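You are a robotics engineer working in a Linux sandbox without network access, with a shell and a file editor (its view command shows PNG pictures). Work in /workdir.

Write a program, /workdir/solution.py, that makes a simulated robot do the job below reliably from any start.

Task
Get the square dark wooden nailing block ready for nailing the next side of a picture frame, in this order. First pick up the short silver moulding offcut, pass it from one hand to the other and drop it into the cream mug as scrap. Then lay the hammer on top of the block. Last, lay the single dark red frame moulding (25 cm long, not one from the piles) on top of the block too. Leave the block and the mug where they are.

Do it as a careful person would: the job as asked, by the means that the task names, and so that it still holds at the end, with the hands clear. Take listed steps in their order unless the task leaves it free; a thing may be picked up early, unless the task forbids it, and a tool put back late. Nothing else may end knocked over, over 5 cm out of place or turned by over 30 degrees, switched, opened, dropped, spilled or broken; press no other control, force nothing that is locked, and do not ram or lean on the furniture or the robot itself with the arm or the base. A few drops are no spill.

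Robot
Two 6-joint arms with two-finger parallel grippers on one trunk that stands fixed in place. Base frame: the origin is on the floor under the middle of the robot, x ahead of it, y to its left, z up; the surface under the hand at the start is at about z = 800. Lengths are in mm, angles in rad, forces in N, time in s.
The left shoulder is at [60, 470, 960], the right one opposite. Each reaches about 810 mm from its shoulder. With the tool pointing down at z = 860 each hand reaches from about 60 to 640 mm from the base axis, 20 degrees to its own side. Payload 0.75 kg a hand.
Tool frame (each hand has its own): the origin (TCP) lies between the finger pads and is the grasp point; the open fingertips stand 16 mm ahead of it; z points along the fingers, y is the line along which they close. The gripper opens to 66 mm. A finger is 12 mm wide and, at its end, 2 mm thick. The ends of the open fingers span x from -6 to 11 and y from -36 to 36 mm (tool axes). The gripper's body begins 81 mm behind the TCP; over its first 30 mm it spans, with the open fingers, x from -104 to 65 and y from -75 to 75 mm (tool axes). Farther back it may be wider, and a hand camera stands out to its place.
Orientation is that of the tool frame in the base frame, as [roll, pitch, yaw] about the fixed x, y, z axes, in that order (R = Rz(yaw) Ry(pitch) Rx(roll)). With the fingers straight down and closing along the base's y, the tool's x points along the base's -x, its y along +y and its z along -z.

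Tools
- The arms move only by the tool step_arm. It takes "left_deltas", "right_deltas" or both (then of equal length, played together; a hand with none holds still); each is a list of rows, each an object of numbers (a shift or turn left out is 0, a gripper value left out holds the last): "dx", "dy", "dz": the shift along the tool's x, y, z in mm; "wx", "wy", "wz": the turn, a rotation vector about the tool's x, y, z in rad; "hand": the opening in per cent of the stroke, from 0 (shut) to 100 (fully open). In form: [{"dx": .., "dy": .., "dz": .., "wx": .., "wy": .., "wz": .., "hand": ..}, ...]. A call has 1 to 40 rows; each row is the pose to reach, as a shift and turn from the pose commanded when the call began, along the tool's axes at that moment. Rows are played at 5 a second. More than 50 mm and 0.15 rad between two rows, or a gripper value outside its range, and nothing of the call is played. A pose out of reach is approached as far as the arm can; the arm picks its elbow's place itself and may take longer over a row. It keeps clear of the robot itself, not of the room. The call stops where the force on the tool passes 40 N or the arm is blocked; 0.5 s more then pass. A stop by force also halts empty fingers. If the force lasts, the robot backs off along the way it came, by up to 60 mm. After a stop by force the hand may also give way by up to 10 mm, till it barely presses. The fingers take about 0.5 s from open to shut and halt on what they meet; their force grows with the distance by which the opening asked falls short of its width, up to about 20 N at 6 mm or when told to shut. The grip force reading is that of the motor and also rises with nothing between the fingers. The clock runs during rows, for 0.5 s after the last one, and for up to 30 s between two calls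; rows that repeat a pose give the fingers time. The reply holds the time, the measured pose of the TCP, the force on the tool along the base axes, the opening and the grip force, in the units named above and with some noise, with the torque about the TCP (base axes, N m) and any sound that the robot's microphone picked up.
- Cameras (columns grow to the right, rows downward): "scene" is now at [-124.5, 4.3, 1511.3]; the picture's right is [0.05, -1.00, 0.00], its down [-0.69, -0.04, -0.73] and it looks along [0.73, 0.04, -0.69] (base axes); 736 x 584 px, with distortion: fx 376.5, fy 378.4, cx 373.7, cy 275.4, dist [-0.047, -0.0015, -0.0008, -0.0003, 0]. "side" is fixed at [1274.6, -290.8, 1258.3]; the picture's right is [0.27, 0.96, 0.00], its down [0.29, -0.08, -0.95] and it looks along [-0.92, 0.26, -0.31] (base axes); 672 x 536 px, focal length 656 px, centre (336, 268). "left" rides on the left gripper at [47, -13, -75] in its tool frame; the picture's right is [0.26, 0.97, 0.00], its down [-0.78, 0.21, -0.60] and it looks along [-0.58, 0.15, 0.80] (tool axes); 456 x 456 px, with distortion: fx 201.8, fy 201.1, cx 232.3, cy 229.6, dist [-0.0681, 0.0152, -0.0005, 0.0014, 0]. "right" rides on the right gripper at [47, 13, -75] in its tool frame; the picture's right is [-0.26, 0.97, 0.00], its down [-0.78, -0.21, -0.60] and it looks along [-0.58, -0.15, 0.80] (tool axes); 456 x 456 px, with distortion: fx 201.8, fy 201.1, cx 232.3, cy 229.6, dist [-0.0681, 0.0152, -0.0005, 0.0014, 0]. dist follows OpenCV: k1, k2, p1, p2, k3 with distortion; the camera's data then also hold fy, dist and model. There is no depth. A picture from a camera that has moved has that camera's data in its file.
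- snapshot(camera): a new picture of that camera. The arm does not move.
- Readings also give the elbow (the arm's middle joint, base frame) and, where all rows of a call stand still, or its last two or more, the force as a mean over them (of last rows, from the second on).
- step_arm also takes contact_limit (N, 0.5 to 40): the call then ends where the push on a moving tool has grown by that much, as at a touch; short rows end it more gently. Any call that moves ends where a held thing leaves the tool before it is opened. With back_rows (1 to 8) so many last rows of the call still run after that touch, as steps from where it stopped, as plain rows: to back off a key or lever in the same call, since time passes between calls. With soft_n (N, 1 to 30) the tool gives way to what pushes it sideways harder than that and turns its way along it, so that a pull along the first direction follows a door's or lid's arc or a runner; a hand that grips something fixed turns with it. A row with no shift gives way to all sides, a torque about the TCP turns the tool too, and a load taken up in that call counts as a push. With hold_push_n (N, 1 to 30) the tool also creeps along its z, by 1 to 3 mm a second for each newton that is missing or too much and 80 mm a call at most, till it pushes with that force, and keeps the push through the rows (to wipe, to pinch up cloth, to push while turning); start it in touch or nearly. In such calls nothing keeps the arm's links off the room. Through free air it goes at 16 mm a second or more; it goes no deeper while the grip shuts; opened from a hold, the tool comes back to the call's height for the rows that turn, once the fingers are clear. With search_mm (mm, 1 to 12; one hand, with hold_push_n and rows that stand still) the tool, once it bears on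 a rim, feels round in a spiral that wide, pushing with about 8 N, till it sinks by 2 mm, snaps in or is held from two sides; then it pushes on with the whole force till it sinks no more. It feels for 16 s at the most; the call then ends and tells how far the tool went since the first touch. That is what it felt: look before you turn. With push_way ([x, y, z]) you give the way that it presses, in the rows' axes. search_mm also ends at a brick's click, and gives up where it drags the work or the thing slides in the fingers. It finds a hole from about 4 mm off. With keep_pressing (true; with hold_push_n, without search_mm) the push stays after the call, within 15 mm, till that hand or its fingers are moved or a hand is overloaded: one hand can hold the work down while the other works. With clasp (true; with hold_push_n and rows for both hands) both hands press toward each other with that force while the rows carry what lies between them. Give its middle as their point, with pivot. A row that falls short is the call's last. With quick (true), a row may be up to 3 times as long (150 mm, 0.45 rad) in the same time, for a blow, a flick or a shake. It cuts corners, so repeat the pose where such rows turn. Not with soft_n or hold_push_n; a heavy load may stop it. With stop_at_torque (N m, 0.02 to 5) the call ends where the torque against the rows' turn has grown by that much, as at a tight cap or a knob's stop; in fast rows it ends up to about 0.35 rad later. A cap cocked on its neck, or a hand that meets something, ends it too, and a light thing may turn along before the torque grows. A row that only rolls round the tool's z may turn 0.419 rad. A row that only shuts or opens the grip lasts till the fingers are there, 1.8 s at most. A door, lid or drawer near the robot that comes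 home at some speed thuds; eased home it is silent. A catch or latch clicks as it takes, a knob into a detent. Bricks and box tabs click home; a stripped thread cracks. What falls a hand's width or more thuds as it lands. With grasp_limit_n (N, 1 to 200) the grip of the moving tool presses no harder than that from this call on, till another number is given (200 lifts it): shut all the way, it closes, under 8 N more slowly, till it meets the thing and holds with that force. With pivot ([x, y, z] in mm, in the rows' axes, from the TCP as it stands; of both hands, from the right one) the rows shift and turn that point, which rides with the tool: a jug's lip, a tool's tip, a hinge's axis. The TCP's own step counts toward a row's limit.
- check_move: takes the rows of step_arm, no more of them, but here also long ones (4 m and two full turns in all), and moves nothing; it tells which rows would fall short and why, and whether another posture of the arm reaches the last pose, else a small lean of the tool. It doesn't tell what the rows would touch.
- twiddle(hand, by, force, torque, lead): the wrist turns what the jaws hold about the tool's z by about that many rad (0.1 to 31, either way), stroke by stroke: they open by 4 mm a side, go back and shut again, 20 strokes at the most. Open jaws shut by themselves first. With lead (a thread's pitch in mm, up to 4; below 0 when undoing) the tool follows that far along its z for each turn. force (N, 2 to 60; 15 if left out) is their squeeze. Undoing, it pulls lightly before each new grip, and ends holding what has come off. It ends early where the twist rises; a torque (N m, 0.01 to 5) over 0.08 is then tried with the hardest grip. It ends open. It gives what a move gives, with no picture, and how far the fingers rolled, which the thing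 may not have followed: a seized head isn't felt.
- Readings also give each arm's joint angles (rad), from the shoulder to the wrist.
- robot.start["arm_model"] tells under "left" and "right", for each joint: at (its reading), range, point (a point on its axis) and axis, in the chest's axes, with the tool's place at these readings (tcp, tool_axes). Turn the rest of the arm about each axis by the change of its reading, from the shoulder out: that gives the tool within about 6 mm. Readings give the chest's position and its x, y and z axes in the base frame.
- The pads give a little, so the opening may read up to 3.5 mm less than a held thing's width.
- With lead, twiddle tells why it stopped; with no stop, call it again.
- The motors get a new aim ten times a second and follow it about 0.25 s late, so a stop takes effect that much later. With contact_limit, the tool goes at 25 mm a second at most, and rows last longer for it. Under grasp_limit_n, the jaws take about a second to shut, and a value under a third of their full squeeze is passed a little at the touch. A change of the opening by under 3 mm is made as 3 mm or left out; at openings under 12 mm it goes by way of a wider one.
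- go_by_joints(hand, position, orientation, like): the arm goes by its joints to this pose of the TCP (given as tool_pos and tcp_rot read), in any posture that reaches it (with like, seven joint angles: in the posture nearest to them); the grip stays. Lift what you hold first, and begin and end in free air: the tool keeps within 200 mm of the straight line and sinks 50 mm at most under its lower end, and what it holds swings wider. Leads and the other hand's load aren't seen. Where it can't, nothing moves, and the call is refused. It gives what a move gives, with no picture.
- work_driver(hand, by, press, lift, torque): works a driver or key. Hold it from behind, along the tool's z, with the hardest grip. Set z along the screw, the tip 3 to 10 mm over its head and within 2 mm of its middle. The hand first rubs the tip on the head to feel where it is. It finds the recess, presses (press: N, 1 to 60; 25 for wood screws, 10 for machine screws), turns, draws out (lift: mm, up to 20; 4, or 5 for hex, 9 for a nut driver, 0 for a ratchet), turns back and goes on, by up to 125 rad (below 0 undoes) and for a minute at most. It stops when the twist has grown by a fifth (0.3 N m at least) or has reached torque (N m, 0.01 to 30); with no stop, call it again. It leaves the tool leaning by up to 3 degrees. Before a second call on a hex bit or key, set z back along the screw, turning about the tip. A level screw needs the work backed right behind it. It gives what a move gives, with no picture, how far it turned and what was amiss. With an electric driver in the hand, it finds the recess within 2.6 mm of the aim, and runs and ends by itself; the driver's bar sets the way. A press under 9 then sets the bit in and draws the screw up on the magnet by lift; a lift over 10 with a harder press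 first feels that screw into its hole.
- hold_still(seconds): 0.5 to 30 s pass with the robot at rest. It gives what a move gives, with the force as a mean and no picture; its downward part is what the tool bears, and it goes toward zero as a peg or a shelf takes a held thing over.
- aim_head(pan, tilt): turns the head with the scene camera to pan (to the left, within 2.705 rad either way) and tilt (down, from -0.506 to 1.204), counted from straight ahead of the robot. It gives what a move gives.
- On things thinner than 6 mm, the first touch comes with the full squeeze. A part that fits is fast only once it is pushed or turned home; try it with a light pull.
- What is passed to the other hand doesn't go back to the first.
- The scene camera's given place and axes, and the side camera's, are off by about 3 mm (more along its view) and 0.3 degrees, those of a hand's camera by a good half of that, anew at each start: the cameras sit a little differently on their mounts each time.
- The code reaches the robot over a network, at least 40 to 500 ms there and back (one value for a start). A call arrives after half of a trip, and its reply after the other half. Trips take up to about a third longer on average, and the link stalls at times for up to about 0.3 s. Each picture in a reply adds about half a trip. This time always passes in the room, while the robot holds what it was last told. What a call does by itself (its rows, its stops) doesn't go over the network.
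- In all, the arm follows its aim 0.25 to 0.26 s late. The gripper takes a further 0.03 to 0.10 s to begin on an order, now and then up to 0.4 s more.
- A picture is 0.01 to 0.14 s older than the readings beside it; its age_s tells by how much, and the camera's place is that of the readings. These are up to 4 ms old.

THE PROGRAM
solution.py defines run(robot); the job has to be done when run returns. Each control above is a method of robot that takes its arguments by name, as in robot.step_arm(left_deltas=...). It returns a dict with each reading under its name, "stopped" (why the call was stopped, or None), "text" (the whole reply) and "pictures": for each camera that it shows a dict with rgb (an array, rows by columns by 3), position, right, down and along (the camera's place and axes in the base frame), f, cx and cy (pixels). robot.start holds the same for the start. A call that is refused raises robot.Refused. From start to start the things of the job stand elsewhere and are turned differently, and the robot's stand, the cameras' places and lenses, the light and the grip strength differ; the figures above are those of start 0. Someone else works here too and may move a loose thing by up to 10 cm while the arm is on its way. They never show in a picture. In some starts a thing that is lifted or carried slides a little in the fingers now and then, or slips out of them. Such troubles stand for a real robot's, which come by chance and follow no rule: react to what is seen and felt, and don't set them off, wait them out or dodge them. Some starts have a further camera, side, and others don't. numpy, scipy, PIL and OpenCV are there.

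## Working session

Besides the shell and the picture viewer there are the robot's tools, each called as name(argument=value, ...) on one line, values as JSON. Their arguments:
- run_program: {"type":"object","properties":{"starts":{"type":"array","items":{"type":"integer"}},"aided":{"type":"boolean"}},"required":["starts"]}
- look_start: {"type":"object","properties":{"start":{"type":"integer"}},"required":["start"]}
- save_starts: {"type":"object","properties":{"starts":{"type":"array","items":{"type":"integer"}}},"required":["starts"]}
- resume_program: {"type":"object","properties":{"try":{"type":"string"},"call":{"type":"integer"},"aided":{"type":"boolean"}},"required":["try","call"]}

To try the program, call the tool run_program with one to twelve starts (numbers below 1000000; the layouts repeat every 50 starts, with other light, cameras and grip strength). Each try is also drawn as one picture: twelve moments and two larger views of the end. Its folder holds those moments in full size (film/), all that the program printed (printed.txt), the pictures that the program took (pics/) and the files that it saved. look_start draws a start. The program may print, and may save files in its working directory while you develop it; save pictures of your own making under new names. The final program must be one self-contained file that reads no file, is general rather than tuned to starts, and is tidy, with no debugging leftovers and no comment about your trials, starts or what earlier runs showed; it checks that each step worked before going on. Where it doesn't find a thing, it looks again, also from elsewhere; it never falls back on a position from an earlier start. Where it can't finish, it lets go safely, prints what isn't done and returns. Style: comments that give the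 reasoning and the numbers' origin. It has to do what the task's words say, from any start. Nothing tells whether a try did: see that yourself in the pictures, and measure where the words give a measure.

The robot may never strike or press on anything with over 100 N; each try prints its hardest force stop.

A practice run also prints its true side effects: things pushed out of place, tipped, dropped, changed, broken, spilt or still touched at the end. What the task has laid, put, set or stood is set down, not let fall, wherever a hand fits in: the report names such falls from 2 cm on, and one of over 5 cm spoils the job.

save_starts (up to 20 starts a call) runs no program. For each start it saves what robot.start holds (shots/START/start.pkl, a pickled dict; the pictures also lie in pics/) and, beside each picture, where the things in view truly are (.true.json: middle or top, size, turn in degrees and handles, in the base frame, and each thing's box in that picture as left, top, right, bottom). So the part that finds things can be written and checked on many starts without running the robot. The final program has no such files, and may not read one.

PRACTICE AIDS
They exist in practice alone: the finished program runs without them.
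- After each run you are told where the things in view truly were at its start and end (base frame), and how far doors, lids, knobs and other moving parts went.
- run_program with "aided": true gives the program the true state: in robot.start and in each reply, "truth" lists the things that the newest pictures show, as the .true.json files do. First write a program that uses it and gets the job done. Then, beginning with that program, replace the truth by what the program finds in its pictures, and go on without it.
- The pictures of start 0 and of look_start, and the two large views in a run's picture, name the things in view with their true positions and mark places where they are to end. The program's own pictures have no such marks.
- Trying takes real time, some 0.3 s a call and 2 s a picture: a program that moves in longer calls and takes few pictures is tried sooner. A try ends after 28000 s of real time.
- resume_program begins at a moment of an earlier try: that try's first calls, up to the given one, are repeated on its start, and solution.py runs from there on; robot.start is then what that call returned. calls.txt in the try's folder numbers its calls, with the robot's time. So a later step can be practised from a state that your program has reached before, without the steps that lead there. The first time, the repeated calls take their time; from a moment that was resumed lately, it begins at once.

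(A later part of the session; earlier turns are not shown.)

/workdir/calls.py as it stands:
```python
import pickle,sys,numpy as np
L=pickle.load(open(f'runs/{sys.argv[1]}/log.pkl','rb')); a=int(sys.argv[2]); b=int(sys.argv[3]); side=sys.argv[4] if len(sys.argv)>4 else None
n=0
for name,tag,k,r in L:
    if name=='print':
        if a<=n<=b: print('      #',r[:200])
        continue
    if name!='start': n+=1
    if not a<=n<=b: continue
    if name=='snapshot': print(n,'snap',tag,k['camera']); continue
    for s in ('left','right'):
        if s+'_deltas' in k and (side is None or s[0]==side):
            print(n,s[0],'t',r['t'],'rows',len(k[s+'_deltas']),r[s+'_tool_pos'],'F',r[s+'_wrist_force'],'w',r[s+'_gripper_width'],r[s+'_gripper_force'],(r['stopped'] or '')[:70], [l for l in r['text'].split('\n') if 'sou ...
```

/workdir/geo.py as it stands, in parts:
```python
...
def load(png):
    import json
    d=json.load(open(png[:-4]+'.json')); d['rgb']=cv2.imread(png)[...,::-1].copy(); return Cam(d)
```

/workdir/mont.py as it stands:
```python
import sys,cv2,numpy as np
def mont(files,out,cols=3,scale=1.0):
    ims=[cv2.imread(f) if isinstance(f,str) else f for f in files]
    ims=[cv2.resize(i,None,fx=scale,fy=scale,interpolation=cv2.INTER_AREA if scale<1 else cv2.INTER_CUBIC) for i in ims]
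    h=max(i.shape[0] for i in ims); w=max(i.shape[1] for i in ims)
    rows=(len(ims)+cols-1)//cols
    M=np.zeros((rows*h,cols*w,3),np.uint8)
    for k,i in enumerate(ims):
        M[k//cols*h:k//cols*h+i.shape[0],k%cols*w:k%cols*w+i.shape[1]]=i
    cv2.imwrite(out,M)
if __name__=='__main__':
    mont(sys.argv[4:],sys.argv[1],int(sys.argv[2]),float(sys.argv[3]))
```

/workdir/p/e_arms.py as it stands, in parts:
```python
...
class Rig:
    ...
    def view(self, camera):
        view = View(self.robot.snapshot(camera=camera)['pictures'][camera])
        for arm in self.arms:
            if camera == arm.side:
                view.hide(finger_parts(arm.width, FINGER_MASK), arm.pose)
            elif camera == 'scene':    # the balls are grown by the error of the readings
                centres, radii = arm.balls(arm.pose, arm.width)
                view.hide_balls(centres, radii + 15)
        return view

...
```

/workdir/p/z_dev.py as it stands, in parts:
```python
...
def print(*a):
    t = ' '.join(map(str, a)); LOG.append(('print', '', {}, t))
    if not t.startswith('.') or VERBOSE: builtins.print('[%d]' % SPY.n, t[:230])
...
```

run_program(starts=[0,5], aided=true)

```text
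start 0: the program ran to its end; ended at 250 s after 146 calls; force stops 1, the hardest at 40 N; side effects: none; picture: runs/007_start0/film.png
truly, at the start (base frame, mm): silver moulding offcut middle [326.0, 430.0, 809.0], turned -165.0 degrees; mug middle [402.0, -352.0, 847.0], turned -95.0 degrees; hammer middle [498.0, -95.0, 810.0], turned -12.0 degrees; nailing block top [522.0, 100.0, 830.0], turned -91.0 degrees; twenty-five centimetre red frame moulding middle [544.0, 271.0, 809.0], turned -12.0 degrees; nailing block middle [530.0, 100.0, 818.0], turned -90.0 degrees
truly, at the end (base frame, mm): silver moulding offcut middle [394.0, -337.0, 838.0], turned 23.0 degrees; mug middle [402.0, -352.0, 847.0], turned -95.0 degrees; hammer middle [513.0, 81.0, 840.0], turned 164.0 degrees; nailing block top [522.0, 101.0, 830.0], turned -91.0 degrees; twenty-five centimetre red frame moulding middle [484.0, 166.0, 839.0], turned -12.0 degrees; drill speed switch middle [423.0, -487.0, 826.0], slid to 0.0 (shut 0.0, open 10.0); charcoal picture frame middle [294.0, -574.0, 827.0], turned -92.0 degrees; cordless drill middle [423.0, -560.0, 825.0], turned -3.0 degrees; black picture frame middle [292.0, -572.0, 809.0], turned -90.0 degrees; drill trigger middle [448.0, -558.0, 825.0], slid to -0.0 (shut 0.0, open 8.0); drill clutch ring middle [487.0, -518.0, 825.0], turned to -0.0 degrees (shut 0.0, open 288.0); rear battery catch middle [385.0, -649.0, 826.0], turned to -0.0 degrees (shut 0.0, open 10.0); drill battery middle [414.0, -649.0, 825.0], turned -3.0 degrees; drill chuck middle [520.0, -520.0, 824.0], turned to -0.0 degrees (shut 0.0, open 360.0); bronze water bottle middle [555.0, -742.0, 919.0], turned -90.0 degrees; black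 spacer strip middle [566.0, -621.0, 803.0], turned -161.0 degrees
truly, parts that move: drill speed switch slides from 0 (shut) to 10 (open) mm: 0 at the start, 0 to 0 on the way, 0 at the end; drill trigger slides from 0 (shut) to 8 (open) mm: -0 at the start, -0 to -0 on the way, -0 at the end; drill clutch ring turns from 0 (shut) to 288 (open) degrees: -0 at the start, -0 to -0 on the way, -0 at the end; rear battery catch turns from 0 (shut) to 10 (open) degrees: -0 at the start, -0 to -0 on the way, -0 at the end; drill chuck turns from 0 (shut) to 360 (open) degrees: -0 at the start, -0 to -0 on the way, -0 at the end; red mini drawer slides from 0 (shut) to 88 (open) mm: 0 at the start, 0 to 0 on the way, 0 at the end; blue mini drawer slides from 0 (shut) to 88 (open) mm: -0 at the start, -0 to -0 on the way, -0 at the end; green mini drawer slides from 0 (shut) to 88 (open) mm: -0 at the start, -0 to -0 on the way, -0 at the end
[72] !! lay_on_block ['stops so far: 1, the hardest at 40 N', 'stopped in row 2 (right hand): the force on the tool passed its limit at 40 N (the readings are from after the']
[72] Setback: stopped in row 2 (right hand): the force on the tool passed its limit at 40 N (the readings are from after the stop); the commanded pose is now the measured one.
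[82] Setback: the hammer has been moved.
[146] Done.
[146] t 250.4 cpu 24

start 5: the program ran to its end; ended at 206 s after 108 calls; force stops 0; side effects: none; picture: runs/007_start5/film.png
truly, at the start (base frame, mm): silver moulding offcut middle [345.0, 208.0, 809.0], turned 137.0 degrees; mug middle [342.0, -281.0, 847.0], turned -81.0 degrees; hammer middle [638.0, -229.0, 810.0], turned 20.0 degrees; nailing block top [572.0, 50.0, 830.0], turned -91.0 degrees; twenty-five centimetre red frame moulding middle [480.0, 333.0, 809.0], turned -115.0 degrees; nailing block middle [580.0, 50.0, 818.0], turned -90.0 degrees
truly, at the end (base frame, mm): silver moulding offcut middle [330.0, -268.0, 838.0], turned 33.0 degrees; mug middle [342.0, -281.0, 847.0], turned -81.0 degrees; hammer middle [572.0, 22.0, 840.0], turned 16.0 degrees; nailing block top [572.0, 50.0, 830.0], turned -91.0 degrees; twenty-five centimetre red frame moulding middle [529.0, 84.0, 839.0], turned -166.0 degrees; charcoal picture frame middle [344.0, -624.0, 827.0], turned -92.0 degrees; drill speed switch middle [473.0, -537.0, 826.0], slid to 0.0 (shut 0.0, open 10.0); black picture frame middle [342.0, -622.0, 809.0], turned -90.0 degrees; cordless drill middle [473.0, -610.0, 825.0], turned -3.0 degrees; drill trigger middle [498.0, -608.0, 825.0], slid to -0.0 (shut 0.0, open 8.0); drill clutch ring middle [537.0, -568.0, 825.0], turned to -0.0 degrees (shut 0.0, open 288.0); rear battery catch middle [435.0, -699.0, 826.0], turned to -0.0 degrees (shut 0.0, open 10.0); drill chuck middle [570.0, -570.0, 824.0], turned to -0.0 degrees (shut 0.0, open 360.0); drill battery middle [464.0, -699.0, 825.0], turned -3.0 degrees; black spacer strip middle [616.0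, -671.0, 803.0], turned -161.0 degrees; black spacer strip middle [611.0, -683.0, 803.0], turned -161.0 degrees
truly, parts that move: drill speed switch slides from 0 (shut) to 10 (open) mm: 0 at the start, 0 to 0 on the way, 0 at the end; drill trigger slides from 0 (shut) to 8 (open) mm: -0 at the start, -0 to -0 on the way, -0 at the end; drill clutch ring turns from 0 (shut) to 288 (open) degrees: -0 at the start, -0 to -0 on the way, -0 at the end; rear battery catch turns from 0 (shut) to 10 (open) degrees: -0 at the start, -0 to -0 on the way, -0 at the end; drill chuck turns from 0 (shut) to 360 (open) degrees: -0 at the start, -0 to -0 on the way, -0 at the end; front clamp screw turns from 0 (shut) to 1440 (open) degrees: 0 at the start, 0 to 0 on the way, 0 at the end; blue mini drawer slides from 0 (shut) to 88 (open) mm: -0 at the start, -0 to -0 on the way, -0 at the end; red mini drawer slides from 0 (shut) to 88 (open) mm: 0 at the start, 0 to 0 on the way, 0 at the end
[108] Done.
[108] t 205.6 cpu 17
```

```bash
cd /workdir && cat > pr.py <<'E'
import pickle,sys
for run in sys.argv[1:]:
    n=0; print('==',run)
    for name,tag,k,r in pickle.load(open(f'runs/{run}/log.pkl','rb')):
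        if name=='print': print(n,r[:260])
        elif name!='start': n+=1
E
python pr.py 007_start0; python calls.py 007_start0 58 76 r
```

```text
== 007_start0
3 .survey blo(2 4 0 y1 r-0|tNone) mug(3 -0 -0 y0 r0|t0) ham(5 3 0 y-0 r0|t0) sil(-5 -4 0 y1 r0|t0) red(3 5 0 y0 r0|t0) q0.98/s1.0 q1.00/s1.0 q1.00/s1.0 q1.00/s1.0 q1.00/s1.0 mug False
5 .look sil(-8 2 0 y1 r0|t0) q1.00/s1.0
7 .look sil(-4 3 0 y0 r0|t0) q1.00/s1.0
9 .look sil(-2 3 0 y0 r0|t0) q1.00/s1.0
11 .look sil(-1 3 0 y-0 r0|t0) q1.00/s1.0
16 .lifted left w-1 p0 r0 sil(-1 0 -0 y-1 r-0|t0) w 29.2
21 .offer [  1.   5. -14.] q0.86/s0.9 q0.84/s1.0
27 .offer [ 2. -0. -2.] q0.87/s0.9 q0.84/s1.0
33 .offer [-2. -1.  7.] q0.80/s0.9 q0.81/s1.0
39 .passed sil(-0 4 4 y0 r-1|t53) w 17.3
43 .mug True mug(-1 0 0 y0 r0|t0) sil(-0 -3 5 y-144 r-0|t90) q0.92/s0.7
51 .survey blo(3 4 0 y1 r-0|tNone) mug(3 -1 -0 y0 r0|t0) ham(5 3 0 y-0 r0|t0) red(4 5 0 y0 r0|t0) q0.98/s1.0 q1.00/s1.0 q1.00/s1.0 q1.00/s1.0 mug True
53 .look ham(6 3 0 y0 r0|t0) q1.00/s0.4
55 .look ham(3 3 0 y0 r0|t0) q0.81/s0.6
57 .look ham(-4 4 0 y0 r0|t0) q0.97/s0.8
63 .lifted right w1 p40 r0 ham(-5 1 0 y1 r-0|t0) w 17.3
65 .carried ham(46 -2 -53 y25 r1|t84) w 17.3
72 !! lay_on_block ['stops so far: 1, the hardest at 40 N', 'stopped in row 2 (right hand): the force on the tool passed its limit at 40 N (the readings are from after the']
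72 Setback: stopped in row 2 (right hand): the force on the tool passed its limit at 40 N (the readings are from after the stop); the commanded pose is now the measured one.
78 .survey blo(3 3 0 y0 r-0|tNone) mug(3 -1 -0 y-0 r0|t0) ham(-28 -33 0 y-96 r-0|t1) red(4 5 0 y0 r0|t0) q0.97/s1.0 q1.00/s1.0 q0.93/s1.0 q0.59/s0.9 mug True
80 .look ham(-45 -5 0 y-85 r-0|t1) q0.43/s0.8
82 .look ham(-49 48 0 y-86 r-0|t1) q0.49/s0.5
82 .pick setback ['q0.49/s0.5']
82 Setback: the hammer has been moved.
86 .survey blo(3 4 0 y0 r-0|tNone) mug(3 -1 -0 y0 r0|t0) ham(7 -4 0 y1 r180|t1) red(4 5 0 y0 r0|t0) q0.97/s1.0 q1.00/s1.0 q0.93/s1.0 q0.95/s0.8 mug True
88 .look ham(1 -10 0 y-7 r180|t1) q0.66/s0.5
90 .look ham(1 -6 0 y-4 r180|t1) q0.66/s0.5
94 .look ham(2 -3 0 y2 r180|t1) q0.56/s0.4
100 .lifted left w-1 p30 r0 ham(6 -1 -16 y2 r179|t24) w 17.7
102 .carried ham(11 8 -11 y-1 r-179|t25) w 17.7
113 .survey blo(3 4 0 y1 r-0|tNone) mug(3 -1 -0 y0 r0|t0) ham(-17 -5 -0 y-0 r0|t0) red(4 5 0 y0 r0|t0) q0.98/s1.0 q1.00/s1.0 q1.00/s1.0 q0.98/s0.7 mug True
115 .look red(9 -2 0 y1 r0|t0) q0.99/s0.9
117 .look red(14 -3 0 y1 r0|t0) q0.98/s0.8
119 .look red(19 -3 0 y1 r0|t0) q1.00/s0.7
122 .look red(12 -3 0 y1 r0|t0) q0.99/s0.7
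130 .lifted left w1 p0 r0 red(8 -3 0 y1 r-0|t0) w 29.2
132 .carried red(8 -5 0 y1 r0|t2) w 29.2
145 .survey blo(2 3 0 y0 r0|tNone) mug(3 -1 -0 y-0 r0|t0) ham(-19 -5 0 y-0 r180|t0) red(17 -0 6 y-180 r90|t0) q0.97/s1.0 q1.00/s1.0 q0.95/s0.8 q0.98/s0.7 mug True
146 Done.
146 t 250.4 cpu 24
58 r t 105.8 rows 2 [434.5, -80.8, 825.4] F [2.4, 3.3, 5.7] w 45.9 0.0  []
59 r t 107.6 rows 5 [433.7, -79.4, 817.3] F [-3.4, -4.3, 0.3] w 46.2 0.1 stopped in row 5 (right hand): the force on the tool changed by as muc []
60 r t 108.9 rows 2 [433.9, -79.6, 817.4] F [2.3, 5.3, 1.4] w 17.3 19.9  []
61 r t 111.3 rows 9 [430.3, -84.4, 869.6] F [-0.3, -1.2, -11.0] w 17.3 19.6  []
62 r t 112.5 rows 2 [433.3, -79.4, 892.3] F [-0.5, -2.6, -12.5] w 17.3 20.2  []
63 snap inhand right
      # .lifted right w1 p40 r0 ham(-5 1 0 y1 r-0|t0) w 17.3
64 r t 115.4 rows 10 [473.1, 64.7, 919.8] F [-17.3, -32.3, -5.7] w 17.3 19.8  []
65 snap inhand right
      # .carried ham(46 -2 -53 y25 r1|t84) w 17.3
66 snap lay_on_block scene
67 r t 117.6 rows 3 [471.3, 64.9, 901.1] F [5.1, 9.4, 6.6] w 17.3 20.0  []
68 r t 118.7 rows 2 [472.0, 65.7, 900.6] F [8.6, 13.8, 8.1] w 17.3 20.4  []
69 r t 119.8 rows 2 [470.3, 65.3, 899.5] F [8.3, 15.4, 10.9] w 17.3 20.2  []
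70 r t 121.8 rows 7 [469.5, 65.2, 878.9] F [9.5, 18.9, 21.1] w 16.3 19.9  []
71 r t 122.9 rows 2 [469.9, 65.1, 878.7] F [-7.0, -11.0, 25.9] w 16.3 20.3  []
72 r t 124.0 rows 2 [470.1, 65.4, 879.2] F [-2.7, -2.9, 0.7] w 16.3 19.5 stopped in row 2 (right hand): the force on the tool passed its limit  []
      # !! lay_on_block ['stops so far: 1, the hardest at 40 N', 'stopped in row 2 (right hand): the force on the tool passed its limit at 40 N (the readings are from after the']
      # Setback: stopped in row 2 (right hand): the force on the tool passed its limit at 40 N (the readings are from after the stop); the commanded pose is now the measured one.
73 r t 125.7 rows 17 [470.7, 66.7, 879.1] F [0.2, 0.1, -1.5] w 16.3 20.1 stopped in row 5 (right hand): the force on the tool changed by as muc []
74 r t 127.0 rows 2 [470.8, 66.3, 879.3] F [4.8, 6.9, 0.5] w 34.3 0.0  []
75 r t 129.3 rows 8 [468.4, 61.7, 941.4] F [0.4, 0.3, -8.5] w 34.3 0.1  []
76 r t 134.8 rows 24 [329.7, -475.1, 1078.3] F [1.0, 0.8, -9.3] w 66.0 0.0  []
```

```bash
cd /workdir && cat > sh.py <<'E'
# sh.py RUN cols scale n1 n2 .. : pictures by call number (scene cropped round the block)
import pickle,sys,cv2,numpy as np
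from mont import mont
L=pickle.load(open(f'runs/{sys.argv[1]}/log.pkl','rb')); n=0; o=[]
for name,tag,k,r in L:
    if name not in('print','start'): n+=1
    if name=='snapshot' and (str(n) in sys.argv[4:] or tag in sys.argv[4:]):
        c=k['camera']; im=r['pictures'][c]['rgb'][...,::-1]
        if c=='scene': im=cv2.resize(im[170:410,170:570],None,fx=1.5,fy=1.5,interpolation=cv2.INTER_CUBIC)
        im=np.ascontiguousarray((255*(im/255.)**0.7).astype(np.uint8)); cv2.putText(im,f'{n} {tag} {c}',(3,14),0,0.5,(0,255,0),1); o.append(im)
mont(o,'v/m.png',int(sys.argv[2]),float(sys.argv[3]))
E
python sh.py 007_start0 4 0.8 63 65 66 78 80 82 86 94 100 102 113 145; python - <<'E'
import pickle,glob
for d in sorted(glob.glob('/workdir/runs/00[56]*')):
    L=pickle.load(open(d+'/log.pkl','rb')); s=d[-11:]
    for n,tag,k,r in L:
        if n=='snapshot' and tag in('hammerheld','hammerover') and k['camera']!='scene':
            for t in r['truth']:
                if t['name']=='hammer': s+=' | %s tilt %s z %s'%(tag,t['tilt'],t['foot_top_z'])
    print(s)
E
```

```text
005_start14 | hammerheld tilt 2 z [846.0, 875.0] | hammerover tilt 5 z [855.0, 898.0]
/005_start3 | hammerheld tilt 2 z [843.0, 872.0] | hammerover tilt 0 z [800.0, 821.0]
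006_start10 | hammerheld tilt 1 z [834.0, 859.0] | hammerover tilt 1 z [869.0, 895.0]
006_start11 | hammerheld tilt 2 z [835.0, 861.0] | hammerover tilt 21 z [787.0, 852.0]
006_start17 | hammerheld tilt 2 z [850.0, 879.0] | hammerover tilt 6 z [865.0, 910.0]
/006_start2 | hammerheld tilt 2 z [846.0, 872.0] | hammerover tilt 1 z [872.0, 897.0]
/006_start4 | hammerheld tilt 1 z [851.0, 876.0] | hammerover tilt 7 z [853.0, 900.0]
/006_start5 | hammerheld tilt 1 z [849.0, 873.0] | hammerover tilt 2 z [873.0, 903.0]
/006_start6 | hammerheld tilt 2 z [842.0, 870.0] | hammerover tilt 5 z [874.0, 903.0]
/006_start7 | hammerheld tilt 1 z [849.0, 875.0] | hammerover tilt 4 z [866.0, 903.0]
/006_start8 | hammerheld tilt 0 z [800.0, 821.0] | hammerover tilt 0 z [800.0, 821.0]
/006_start9 | hammerheld tilt 2 z [831.0, 858.0] | hammerover tilt 2 z [878.0, 908.0]
```

View /workdir/v/m.png

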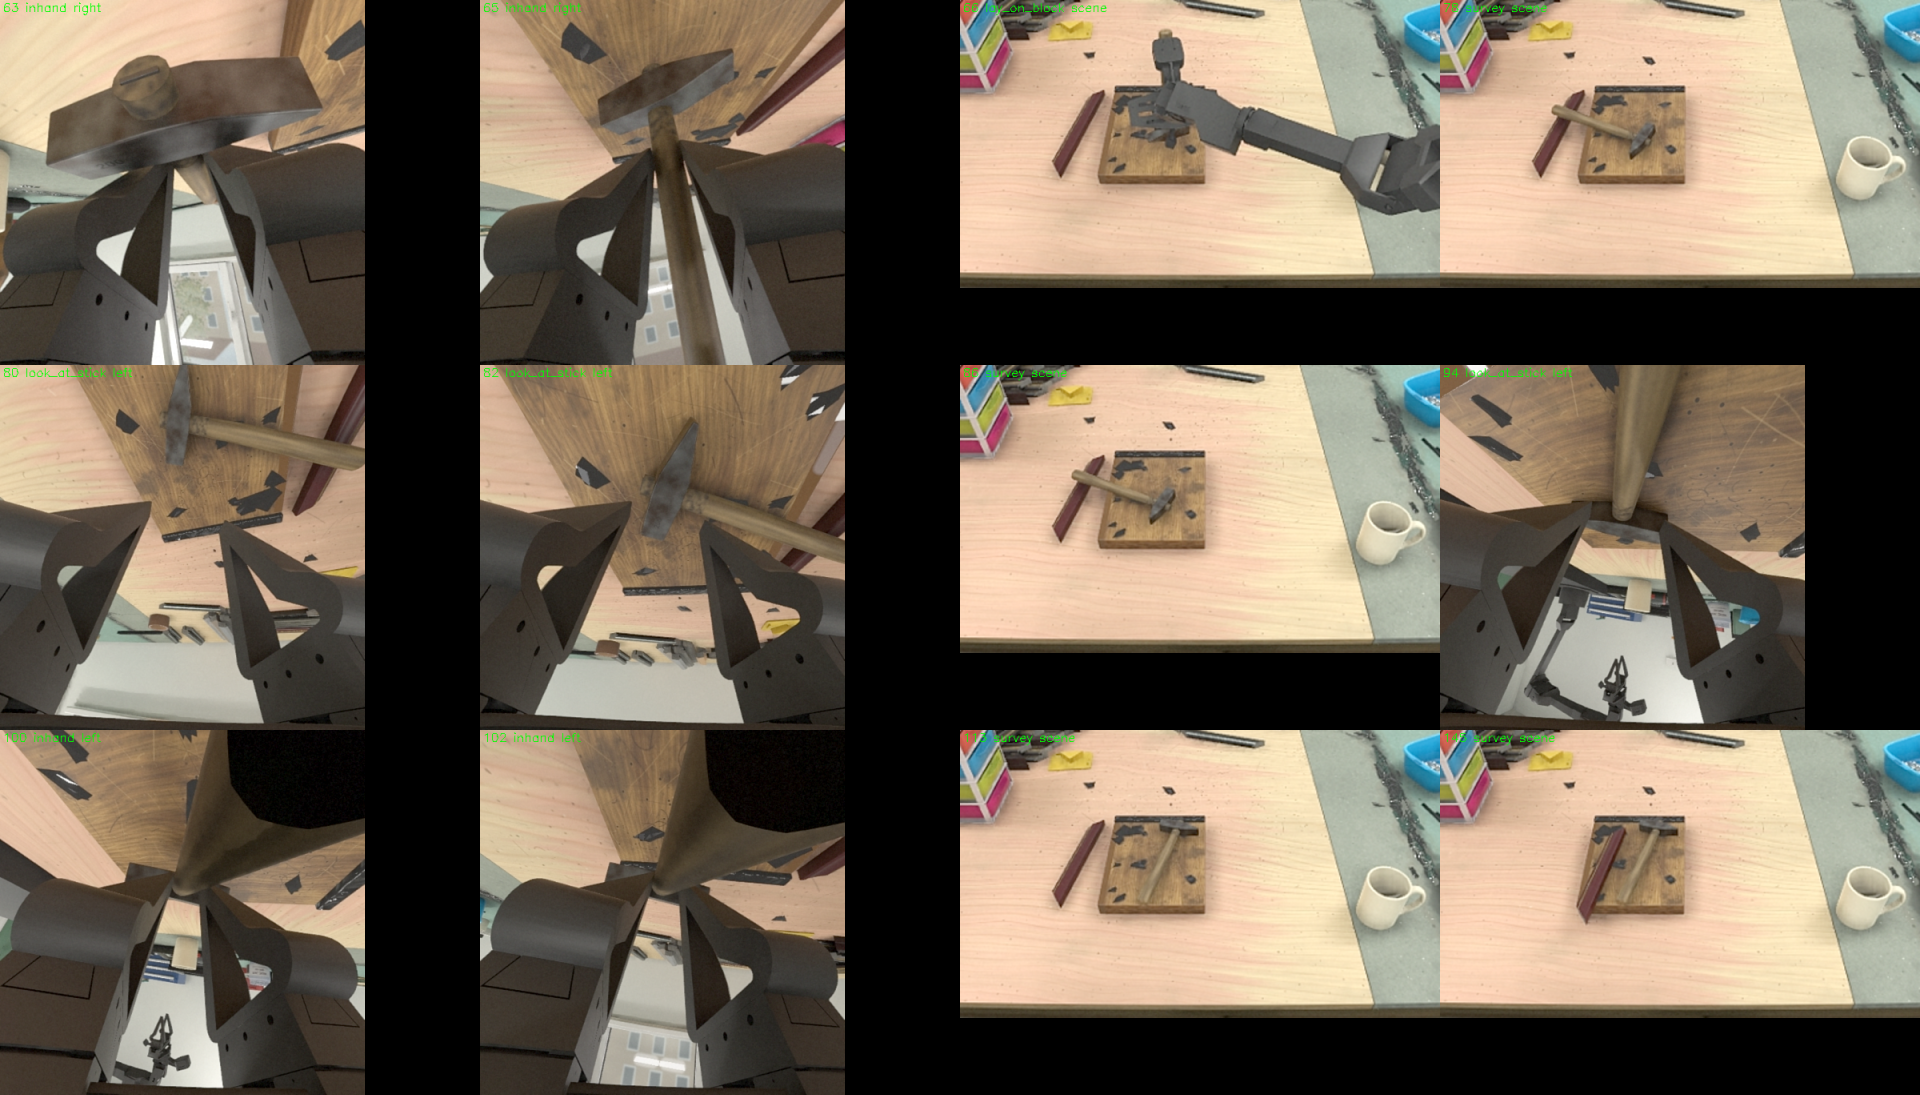

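```bash
cd /workdir && wc -l p/*.py && cat p/a_head.py p/b_things.py
```

```text
  110 p/a_head.py
   86 p/b_things.py
  175 p/c_seeing.py
  109 p/d_bench.py
  171 p/e_arms.py
  103 p/f_plan.py
  326 p/g_job.py
   70 p/z_dev.py
 1150 total
"""Gets the nailing block ready: the offcut goes from hand to hand into the mug, then the hammer and
the red moulding are laid on the block.

Things are found by fitting their outlines to the scene picture. The hands truly lie a centimetre or two
from where they are read, so every grip, the hand-over and the drop are corrected with the camera of the hand
that does them, and heights are found by touch. Each step is checked and, if need be, done again from
wherever the thing then lies. Lengths are in mm and angles in rad, in the base frame unless said otherwise.
"""
from collections import namedtuple
from itertools import product

import cv2
import numpy as np
from scipy.optimize import linprog
from scipy.spatial import cKDTree
from scipy.spatial.transform import Rotation


class Setback(Exception):
    """A step went wrong and is worth another try."""


class Lost(Exception):
    """A thing shows in no view."""


# ---------------------------------------------------------------------------------------------- geometry

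UP = np.array([0.0, 0.0, 1.0])
FINGERS_DOWN = np.diag([-1.0, 1.0, -1.0])


class Pose:
    """A frame: its origin p and its axes, the columns of R."""

    def __init__(self, p, R):
        self.p, self.R = np.asarray(p, float), R

    def __matmul__(self, other):
        return Pose(self.p + self.R @ other.p, self.R @ other.R)

    def inv(self):
        return Pose(-self.R.T @ self.p, self.R.T)

    def apply(self, points):
        return np.asarray(points, float) @ self.R.T + self.p

    def shifted(self, by):
        return Pose(self.p + by, self.R)

    def raised(self, height):
        return self.shifted(height * UP)

    def backed(self, distance):
        return self.shifted(-distance * self.R[:, 2])

    def turned(self, R, pivot):
        return Pose(pivot + R @ (self.p - pivot), R @ self.R)

    @property
    def yaw(self):
        return np.arctan2(self.R[1, 0], self.R[0, 0])


def turn(axis, angle):
    return Rotation.from_euler(axis, angle).as_matrix()


def spin(vector):
    return Rotation.from_rotvec(vector).as_matrix()


def flat(point, yaw):
    return Pose(point, turn('z', yaw))


def tool_axes(yaw, pitch=0.0, roll=0.0):
    """Fingers down and closing across the heading yaw; pitch swings their tips toward that heading."""
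    return turn('z', yaw) @ turn('x', roll) @ turn('y', -pitch) @ FINGERS_DOWN


def heading(yaw):
    return np.array([np.cos(yaw), np.sin(yaw), 0.0])


def wrap(angle):
    return (angle + np.pi) % (2 * np.pi) - np.pi


def unit(v):
    return v / np.maximum(np.linalg.norm(v, axis=-1, keepdims=True), 1e-9)


def excess(value, limit):
    return np.maximum(value - limit, 0)


def steps(limit, step):
    """Evenly spaced values from -limit to limit."""
    return step * np.arange(-(limit // step), limit // step + 1)


def box(xs, ys, zs):
    """All combinations of the coordinates: the corners of a box, or a grid."""
    return np.stack(np.meshgrid(xs, ys, zs), -1).reshape(-1, 3).astype(float)


def ring(radius, z, count=24):
    return np.array([radius * heading(a) + z * UP for a in np.linspace(0, 2 * np.pi, count, endpoint=False)])


# ------------------------------------------------------------------------------------------------ things
# Sizes are those of the things themselves, in their own frames.

TABLE = 800.0
BLOCK_HEIGHT, BLOCK_HALF_WIDTH = 30.0, 100.0
BLOCK_NEAR, BLOCK_FENCE, BLOCK_FAR = -115.0, 118.0, 133.0    # the top's near edge and its fence, 7 mm high
BLOCK_TOP = TABLE + BLOCK_HEIGHT
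MUG_RADIUS, MUG_HEIGHT, MUG_HANDLE = 39.0, 95.0, 38.0
MUG_RIM = TABLE + MUG_HEIGHT

# A way to lie still: the roll about the length, the height of the middle, the width that the fingers read.
Rest = namedtuple('Rest', 'roll height width')


class Shape:
    """A thing as convex parts.

    Its colours are weights for log red, green and blue under which it is darker than the table and than the
    block's top. Differences of logarithms do not depend on a camera's brightness or colour cast.
    """

    def __init__(self, name, parts, colour, colour_on_block=None):
        self.name, self.parts = name, parts
        self.colour, self.colour_on_block = np.float32(colour), np.float32(colour_on_block or colour)


class Stick(Shape):
    """A long thing along x that is gripped across, at grasp; spine points stand in for its bulk."""

    def __init__(self, name, parts, colour, colour_on_block, rests, grasp=0.0, balance=0.0, bulges=()):
        super().__init__(name, parts, colour, colour_on_block)
        self.rests, self.grasp, self.balance = rests, np.array([grasp, 0, 0]), np.array([balance, 0, 0])
        self.opening = rests[0].width + 29    # leaves each finger more than the error after a close look
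        self.half = max(part[:, 0].max() for part in parts)
        self.spine = np.vstack([box(np.linspace(-1, 1, 17) * (self.half - 5), (-6, 6), (-6, 6)), *bulges])

    def rest(self, pose):
        roll = np.arctan2(pose.R[2, 1], pose.R[2, 2])
        return min(self.rests, key=lambda rest: abs(wrap(rest.roll - roll)))

    def rolled(self, pose, rest):
        """The same place and heading, but lying another way."""
        now = self.rest(pose)
        return Pose(pose.p + (rest.height - now.height) * UP, pose.R @ turn('x', rest.roll - now.roll))


def moulding_parts(length):
    """The body and the lip of a 30 x 18 mm profile; both ends are mitred, so the outer face (-y) is longest."""
    profiles = ([(-15, -9), (-15, 7.5), (-13, 9), (-4, 8.5), (5, 6.5), (9, 5), (9, -9)],
                [(5, -1.5), (5, 6.5), (9, 5), (15, 1.5), (15, -1.5)])
    return [np.array([(end * (length / 2 - 15 - y), y, z) for y, z in profile for end in (-1, 1)])
            for profile in profiles]


def hammer_parts():
    """The head, with the peen toward +y, and the oval handle."""
    head = np.vstack([box((-110, -89), (-40.5, 15), (-10.5, 10.5)), box((-101, -98), (46.5,), (-10.5, 10.5))])
    ovals = [np.c_[np.full(12, x), ring(1, 0, 12)[:, :2] * radii]
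             for x, radii in ((-117, (8, 6.5)), (113, (12, 10)), (117, (9, 7)))]
    return [head, np.vstack(ovals)]


FACE_UP, ON_EDGE, FACE_DOWN = Rest(0.0, 9.0, 29.0), Rest(np.pi / 2, 15.0, 17.0), Rest(np.pi, 9.0, 29.0)
# Silver is less red and bluer than wood, the red moulding is dark in green, and the hammer's handle is darker
# than the table but only less red than the block. The hammer balances just behind its head.
OFFCUT = Stick('silver offcut', moulding_parts(100), (1, 0, -0.7), None, [FACE_UP, ON_EDGE, FACE_DOWN])
MOULDING = Stick('red moulding', moulding_parts(251), (-0.3, 0.8, 0), None, [FACE_UP, ON_EDGE, FACE_DOWN])
HAMMER = Stick('hammer', hammer_parts(), (0, 0, 0.6), (3, -3, 0), [Rest(0.0, 10.5, 17.0), Rest(np.pi, 10.5, 17.0)],
               grasp=-60.0, balance=-75.0, bulges=[box((-106, -93), (-38, -20, 20, 42), (0,))])
# The mug is found by its shaded mouth within the bright rim; the block's origin is the middle of its top.
MUG = Shape('mug', [ring(35.5, 0)], (0, 0, 1))
BLOCK = Shape('block', [box((BLOCK_NEAR, BLOCK_FAR), (-BLOCK_HALF_WIDTH, BLOCK_HALF_WIDTH), (-BLOCK_HEIGHT, 0)),
                        box((BLOCK_FENCE, BLOCK_FAR), (-BLOCK_HALF_WIDTH, BLOCK_HALF_WIDTH), (0, 7))], (0, 0, 0.6))

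# A finger in sections: z, least and greatest x, and y outward from its pad, in the tool's frame. The second
# outline is generous and includes the knuckle, to mask a hand's own fingers in its camera.
FINGER = [[(16, -1.5, 8, 0.5, 2.5), (-30, -9.5, 14.5, 0.5, 21)]]
FINGER_MASK = [[(18, -3, 10, -1, 3), (-45, -15, 19, -1, 29), (-100, -18, 21, -2, 60)],
               [(-32, -14, 19, 14, 60), (-50, -14, 27, 12, 62), (-100, -14, 30, 12, 62)]]


def finger_parts(opening, outlines):
    return [np.vstack([box((x0, x1), side * (opening / 2 + np.array([y0, y1])), (z,)) for z, x0, x1, y0, y1 in sections])
            for sections in outlines for side in (-1, 1)]
```

```bash
cd /workdir && cat p/c_seeing.py p/d_bench.py
```

```text
# ------------------------------------------------------------------------------------------------ seeing

def silhouette(part, eye):
    """The corners, edges and outward normals of a convex part's outline as seen from eye."""
    rays = unit(part - eye)
    widest = np.unravel_index(np.argmin(rays @ rays.T), (len(rays), len(rays)))
    ahead = unit(rays[widest[0]] + rays[widest[1]])
    across = np.linalg.svd(ahead[None])[2][1:]
    drawn = 1000 * rays @ across.T / np.maximum(rays @ ahead, 0.01)[:, None]
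    corners = part[cv2.convexHull(drawn.astype(np.float32), returnPoints=False).ravel()]
    edges = np.roll(corners, -1, 0) - corners
    normals = unit(np.cross(edges, corners - eye))
    return corners, edges, normals * np.sign(np.sum(normals * (corners - part.mean(axis=0))))


def outline(parts, eye, count):
    """Points and normals on the joint outline of the parts, evenly spread as seen from eye."""
    hulls = [silhouette(part, eye) for part in parts]
    corners, edges, normals = (np.vstack(column) for column in zip(*hulls))
    ends = np.cumsum(np.linalg.norm(unit(corners + edges - eye) - unit(corners - eye), axis=1))
    places = np.interp((np.arange(count) + 0.5) / count * ends[-1], np.r_[0, ends], np.arange(len(ends) + 1))
    index, share = places.astype(int), places % 1
    near, far = (np.linalg.norm(points - eye, axis=1)[index] for points in (corners, corners + edges))
    share = share * near / (share * near + (1 - share) * far)    # undoes the foreshortening along an edge
    points, normals = corners[index] + share[:, None] * edges[index], normals[index]
    covered = np.any([((points + normals - eye) @ hull[2].T < 0).all(axis=1) for hull in hulls], axis=0)
    return points[~covered], normals[~covered]


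def sample(image, pixels):
    return cv2.remap(image, pixels.astype(np.float32), None, cv2.INTER_LINEAR, borderValue=np.nan)


def soften(contrast):
    """Levels contrasts off, so that a whole faint outline beats a few stark edges."""
    return contrast / (np.abs(contrast) + 0.1)


# quality: the share of the outline in view that shows as an edge; seen: the share in view; score ranks fits.
Fit = namedtuple('Fit', 'pose quality seen score')


class View:
    """A picture with its camera, and masks for what is hidden and what is the block's top."""

    def __init__(self, picture):
        u, _, vt = np.linalg.svd(np.array([picture['right'], picture['down'], picture['along']], float).T)
        self.pose = Pose(picture['position'], u @ vt)
        self.focal = (picture['f'], picture.get('fy', picture['f']))
        self.centre = (picture['cx'], picture['cy'])
        self.dist = [float(k) for k in picture.get('dist', np.zeros(5))]
        self.log = np.log(cv2.GaussianBlur(picture['rgb'].astype(np.float32), (0, 0), 0.7) + 10)    # +10 tames grain
        self.hidden = np.pad(np.zeros(np.subtract(self.log.shape[:2], 4), bool), 2, constant_values=True)
        self.on_block = np.zeros_like(self.hidden)

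    def pixels(self, points):
        """Projects points given in the camera's frame, with OpenCV's distortion."""
        depth = np.maximum(points[..., 2], 1.0)
        x, y = points[..., 0] / depth, points[..., 1] / depth
        r2 = np.minimum(x * x + y * y, 4.0)    # the polynomial holds only within the picture
        k1, k2, p1, p2, k3 = self.dist
        radial = 1 + r2 * (k1 + r2 * (k2 + r2 * k3)) + 2 * (p1 * y + p2 * x)
        return np.stack([(x * radial + p2 * r2) * self.focal[0] + self.centre[0],
                         (y * radial + p1 * r2) * self.focal[1] + self.centre[1]], -1)

    def project(self, points):
        return self.pixels((points - self.pose.p) @ self.pose.R)

    def pixel_size(self, point):
        return np.linalg.norm(point - self.pose.p) / self.focal[0]

    def mask(self, parts, pose):
        mask = np.zeros(self.hidden.shape, np.uint8)
        for part in parts:
            corners, edges, _ = silhouette(pose.apply(part), self.pose.p)
            points = corners[:, None] + np.linspace(0, 1, 12, endpoint=False)[:, None] * edges[:, None]
            cv2.fillPoly(mask, [np.clip(self.project(points.reshape(-1, 3)), -4000, 4000).round().astype(np.int32)], 1)
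        return mask > 0

    def hide(self, parts, pose):
        self.hidden |= self.mask(parts, pose)

    def hide_balls(self, centres, radii):
        rows, columns = np.indices(self.hidden.shape)
        for centre, (x, y), radius in zip(centres, self.project(centres), radii):
            self.hidden |= np.hypot(columns - x, rows - y) < radius / self.pixel_size(centre)

    def mark_block(self, block, seam=7.0):
        """Tells the block's top from the table, and hides its sides and fence, whose edges would mislead."""
        inner, outer = BLOCK_HALF_WIDTH - seam, BLOCK_HALF_WIDTH + seam
        self.on_block = self.mask([box((BLOCK_NEAR + seam, BLOCK_FENCE - seam), (-inner, inner), (0,))], block)
        whole = box((BLOCK_NEAR - seam, BLOCK_FAR + seam), (-outer, outer), (-BLOCK_HEIGHT, 7))
        self.hidden |= self.mask([whole], block) & ~self.on_block

    def shades(self, shape, blur=0.01):
        """The picture weighted so that the shape is dark; NaN where hidden."""
        on_table, on_block = (cv2.GaussianBlur(self.log @ colour, (0, 0), blur)
                              for colour in (shape.colour, shape.colour_on_block))
        return np.where(self.hidden, np.nan, np.where(self.on_block, on_block, on_table)).astype(np.float32)

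    def outline(self, shape, pose, count):
        return outline(shape.parts, pose.inv().apply(self.pose.p), count)

    def search(self, shape, poses, shifts, reach, keep=6):
        """Tries each pose at each shift, comparing the shades at reach inside and outside the outline.

        Returns the best few that differ from each other.
        """
        image = self.shades(shape, 0.4 * reach / self.pixel_size(poses[0].p))
        moves = (shifts @ self.pose.R).astype(np.float32)[:, None]
        found = []
        for pose in poses:
            points, normals = self.outline(shape, pose, 56)
            pairs = (self.pose.inv() @ pose).apply(np.vstack([points - reach * normals, points + reach * normals]))
            inside, outside = np.hsplit(sample(image, self.pixels(moves + pairs.astype(np.float32))), 2)
            scores = np.nan_to_num(soften(outside - inside), nan=0.25).mean(axis=1)    # hidden: neither for nor against
            for _ in range(3):
                best = np.argmax(scores)
                found.append((scores[best], pose.shifted(shifts[best])))
                scores[np.linalg.norm(shifts - shifts[best], axis=1) < 25] = -1
        kept = []
        for _, pose in sorted(found, key=lambda item: -item[0]):
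            if all(np.linalg.norm(pose.p - other.p) > 15 or np.trace(pose.R.T @ other.R) < 2.9 for other in kept):
                kept.append(pose)
                if len(kept) == keep:
                    break
        return kept

    def refine(self, shape, start, spread, reach, anchor=(0, 0, 0)):
        """Draws the outline to the nearest edges within reach, by robust least squares.

        spread is how far the pose may plausibly be off: three shifts, and three turns about the anchor.
        """
        image, pivot, spread = self.shades(shape), start.apply(anchor), np.array(spread, float)
        pixel = self.pixel_size(pivot)

        def posed(change):
            return start.turned(spin(change[3:] * spread[3:]), pivot).shifted(change[:3] * spread[:3])

        def edges(pose, offsets):
            points, normals = self.outline(shape, pose, 200)
            at = self.project(pose.apply(points))
            tangents = np.cross(normals, unit(points - pose.inv().apply(self.pose.p)))
            outward = unit((self.project(pose.apply(points + 0.5 * tangents)) - at)[:, ::-1] * (1, -1))
            outward *= np.sign(np.sum(outward * (self.project(pose.apply(points + 0.5 * normals)) - at), 1))[:, None]
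            lines, step = at[:, None] + offsets[:, None] * outward[:, None], 1.3 * outward[:, None]
            return points, at, outward, sample(image, lines + step) - sample(image, lines - step)

        change = np.zeros(6)
        for span in np.maximum(reach / pixel * np.array([1, 1, 0.7, 0.5, 0.3, 0.2]), 2.0):
            offsets = steps(span, 0.33)
            points, at, outward, contrast = edges(posed(change), offsets)
            strength = soften(np.nan_to_num(contrast) / 2) * (1 - 0.3 * (offsets / span) ** 2)
            gaps = offsets[strength.argmax(axis=1)]
            trust = np.maximum(strength.max(axis=1), 0) * ~np.isnan(contrast[:, len(offsets) // 2])
            slopes = np.array([np.sum((self.project(posed(change + nudge).apply(points)) - at) * outward, 1) / 0.02
                               for nudge in 0.02 * np.eye(6)]).T
            step = np.zeros(6)
            for _ in range(6):
                weights = 0.3 * trust / (1 + ((gaps - slopes @ step) / (0.3 * span)) ** 2)
                step = np.linalg.solve(slopes.T * weights @ slopes + np.eye(6), slopes.T @ (weights * gaps) - change)
            change += step
        contrast = edges(posed(change), np.array([-1, 0, 1]) * max(0.7, 0.6 / pixel))[3].max(axis=1)
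        seen, contrast = np.mean(~np.isnan(contrast)), contrast[~np.isnan(contrast)]
        if len(contrast) < 12:
            return Fit(start, 0.0, 0.0, 0.0)
        quality = np.clip(contrast / 0.12, -1, 1).mean()    # a step of 12 % is well above grain and wood figure
        score = seen * (quality + 0.3 * soften(contrast).mean()) + 0.6 * (1 - seen) - 0.002 * change @ change
        return Fit(posed(change), quality, seen, score)


def best_of(fits):
    return max(fits, key=lambda fit: fit.score)


# ------------------------------------------------------------------------------------------------- bench

WORK_AREA = ((480, 0), (310, 580))    # the middle and half size of what the hands reach of the table
ON_A_SURFACE = (6, 6, 1, 0.01, 0.01, 0.1)    # a lying thing can only be off in x, y and yaw


class Bench:
    """Where the things were last known to be."""

    def __init__(self):
        self.where = {}
        self.carried = set()

    def depth_on_block(self, points):
        """How far inside the edges of the block's top each point is; negative outside."""
        x, y, _ = np.moveaxis(self.where[BLOCK].inv().apply(points), -1, 0)
        return np.minimum(np.minimum(x - BLOCK_NEAR, BLOCK_FAR - x), BLOCK_HALF_WIDTH - np.abs(y))

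    def come_to_rest(self, stick, point, yaw, rest):
        """The stick's pose with its weight as low as table and block allow; it may lean on the block's edge."""
        level = Pose([*point[:2], TABLE + rest.height], turn('z', yaw) @ turn('x', rest.roll))
        spine, balance = level.apply(stick.spine), level.apply(stick.balance)
        lifted = self.depth_on_block(spine) > 4
        if not lifted.any():
            return level
        levers = np.c_[np.ones(len(spine)), spine[:, :2] - balance[:2]]
        rise, *slopes = linprog([1, 0, 0], -levers, -BLOCK_HEIGHT * lifted, bounds=[(0, None), (-0.6, 0.6), (-0.6, 0.6)]).x
        return level.turned(spin(np.arctan([slopes[1], -slopes[0], 0])), balance).raised(rise)

    def lies_on_block(self, stick):
        """Whether it lies level on the top, with its middle and its weight a finger's width inside the edges."""
        pose = self.where[stick]
        return abs(pose.R[2, 0]) < 0.05 and self.depth_on_block(pose.apply([np.zeros(3), stick.balance])).min() > 15

    def gap_to_block(self, points):
        local = self.where[BLOCK].inv().apply(points)
        return np.min([np.linalg.norm(local - np.clip(local, part.min(axis=0), part.max(axis=0)), axis=1)
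                       for part in BLOCK.parts], axis=0)

    def gap_to_mug(self, points):
        """The offcut may stand above the rim, and the handle is allowed for on all sides."""
        across = np.linalg.norm(points[:, :2] - self.where[MUG].p[:2], axis=1)
        return np.min([np.hypot(excess(across, radius), excess(points[:, 2], top)) for radius, top in
                       ((MUG_RADIUS + 4, MUG_RIM + 15), (MUG_RADIUS + MUG_HANDLE, MUG_RIM - 12))], axis=0)

    def gap_to_others(self, points, stick):
        spines = [self.where[other].apply(other.spine) for other in (OFFCUT, HAMMER, MOULDING)
                  if other in self.where and other is not stick]
        return cKDTree(np.vstack(spines)).query(points)[0] - 9 if spines else np.full(points.shape[:-1], np.inf)

    def locate(self, view, shape, region=WORK_AREA):
        """Looks near the shape's last place, then in the whole region, and notes where it is found."""
        nearby = [(self.where[shape].p, (150, 150))] if shape in self.where else []
        for middle, span in nearby + [region]:
            fit = best_of((self.fit_stick if isinstance(shape, Stick) else self.fit_upright)(view, shape, middle, span))
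            if fit.seen > 0.4 and fit.quality > self.least_quality(shape, fit.pose):
                self.where[shape] = fit.pose
                return True
        return False

    def least_quality(self, shape, pose):
        """Against the block's grain and chips, part of any outline is lost; most of all the wooden handle's."""
        if isinstance(shape, Stick) and self.depth_on_block(pose.apply(shape.spine)).max() > 0:
            return 0.45 if shape is HAMMER else 0.65
        return 0.75

    def mask(self, view, shape):
        if shape is BLOCK:
            view.mark_block(self.where[BLOCK])
        elif shape is MUG:
            view.hide([np.vstack([ring(MUG_RADIUS + 3, 0), ring(MUG_RADIUS + 3, -MUG_HEIGHT)])], self.where[MUG])
        else:
            view.hide(shape.parts, self.where[shape])

    @staticmethod
    def fit_upright(view, shape, middle, span):
        if shape is BLOCK:    # it stands with its fence toward the back
            poses, cell = [flat([*middle[:2], BLOCK_TOP], yaw) for yaw in steps(0.5, 0.1)], 8
        else:
            poses, cell = [flat([*middle[:2], MUG_RIM], 0)], 3
        shifts = box(steps(span[0], cell), steps(span[1], cell), (0,))
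        return [view.refine(shape, pose, ON_A_SURFACE, 8)
                for part in np.array_split(shifts, 3) for pose in view.search(shape, poses, part, cell, keep=3)]

    def fit_stick(self, view, stick, middle, span):
        # The steps in yaw and place keep the stick's ends within the search's reach.
        yaws = np.linspace(0, 2 * np.pi, int(stick.half / 2), endpoint=False)
        shifts = box(steps(span[0], 6), steps(span[1], 6), (0,))
        fits = []
        for found in view.search(stick, [flat([*middle[:2], TABLE + 10], yaw) for yaw in yaws], shifts, 5.5, keep=8):
            ends = found.apply([(-stick.half, 0, 0), (stick.half, 0, 0)])
            for rest in stick.rests:
                fit = view.refine(stick, self.rest_in_line(view.pose.p, stick, ends, rest), ON_A_SURFACE, 8)
                pose = self.come_to_rest(stick, fit.pose.p, fit.pose.yaw, rest)
                # What has not been carried yet lies face up on the table, unless the picture clearly says otherwise.
                doubt = 0 if stick in self.carried else 0.05 * (rest is not stick.rests[0]) + 0.3 * (pose.p[2] > TABLE + 20)
                fits.append(fit._replace(pose=pose, score=fit.score - doubt))
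        return fits

    def rest_in_line(self, eye, stick, ends, rest):
        """A picture gives only the rays to a stick's ends; the heights come from what it would rest on there."""
        for _ in range(3):
            along = ends[1] - ends[0]
            pose = self.come_to_rest(stick, ends.mean(axis=0), np.arctan2(along[1], along[0]), rest)
            heights = pose.apply([(-stick.half, 0, 0), (stick.half, 0, 0)])[:, 2]
            ends = eye + (ends - eye) * ((heights - eye[2]) / (ends[:, 2] - eye[2]))[:, None]
        return pose
```

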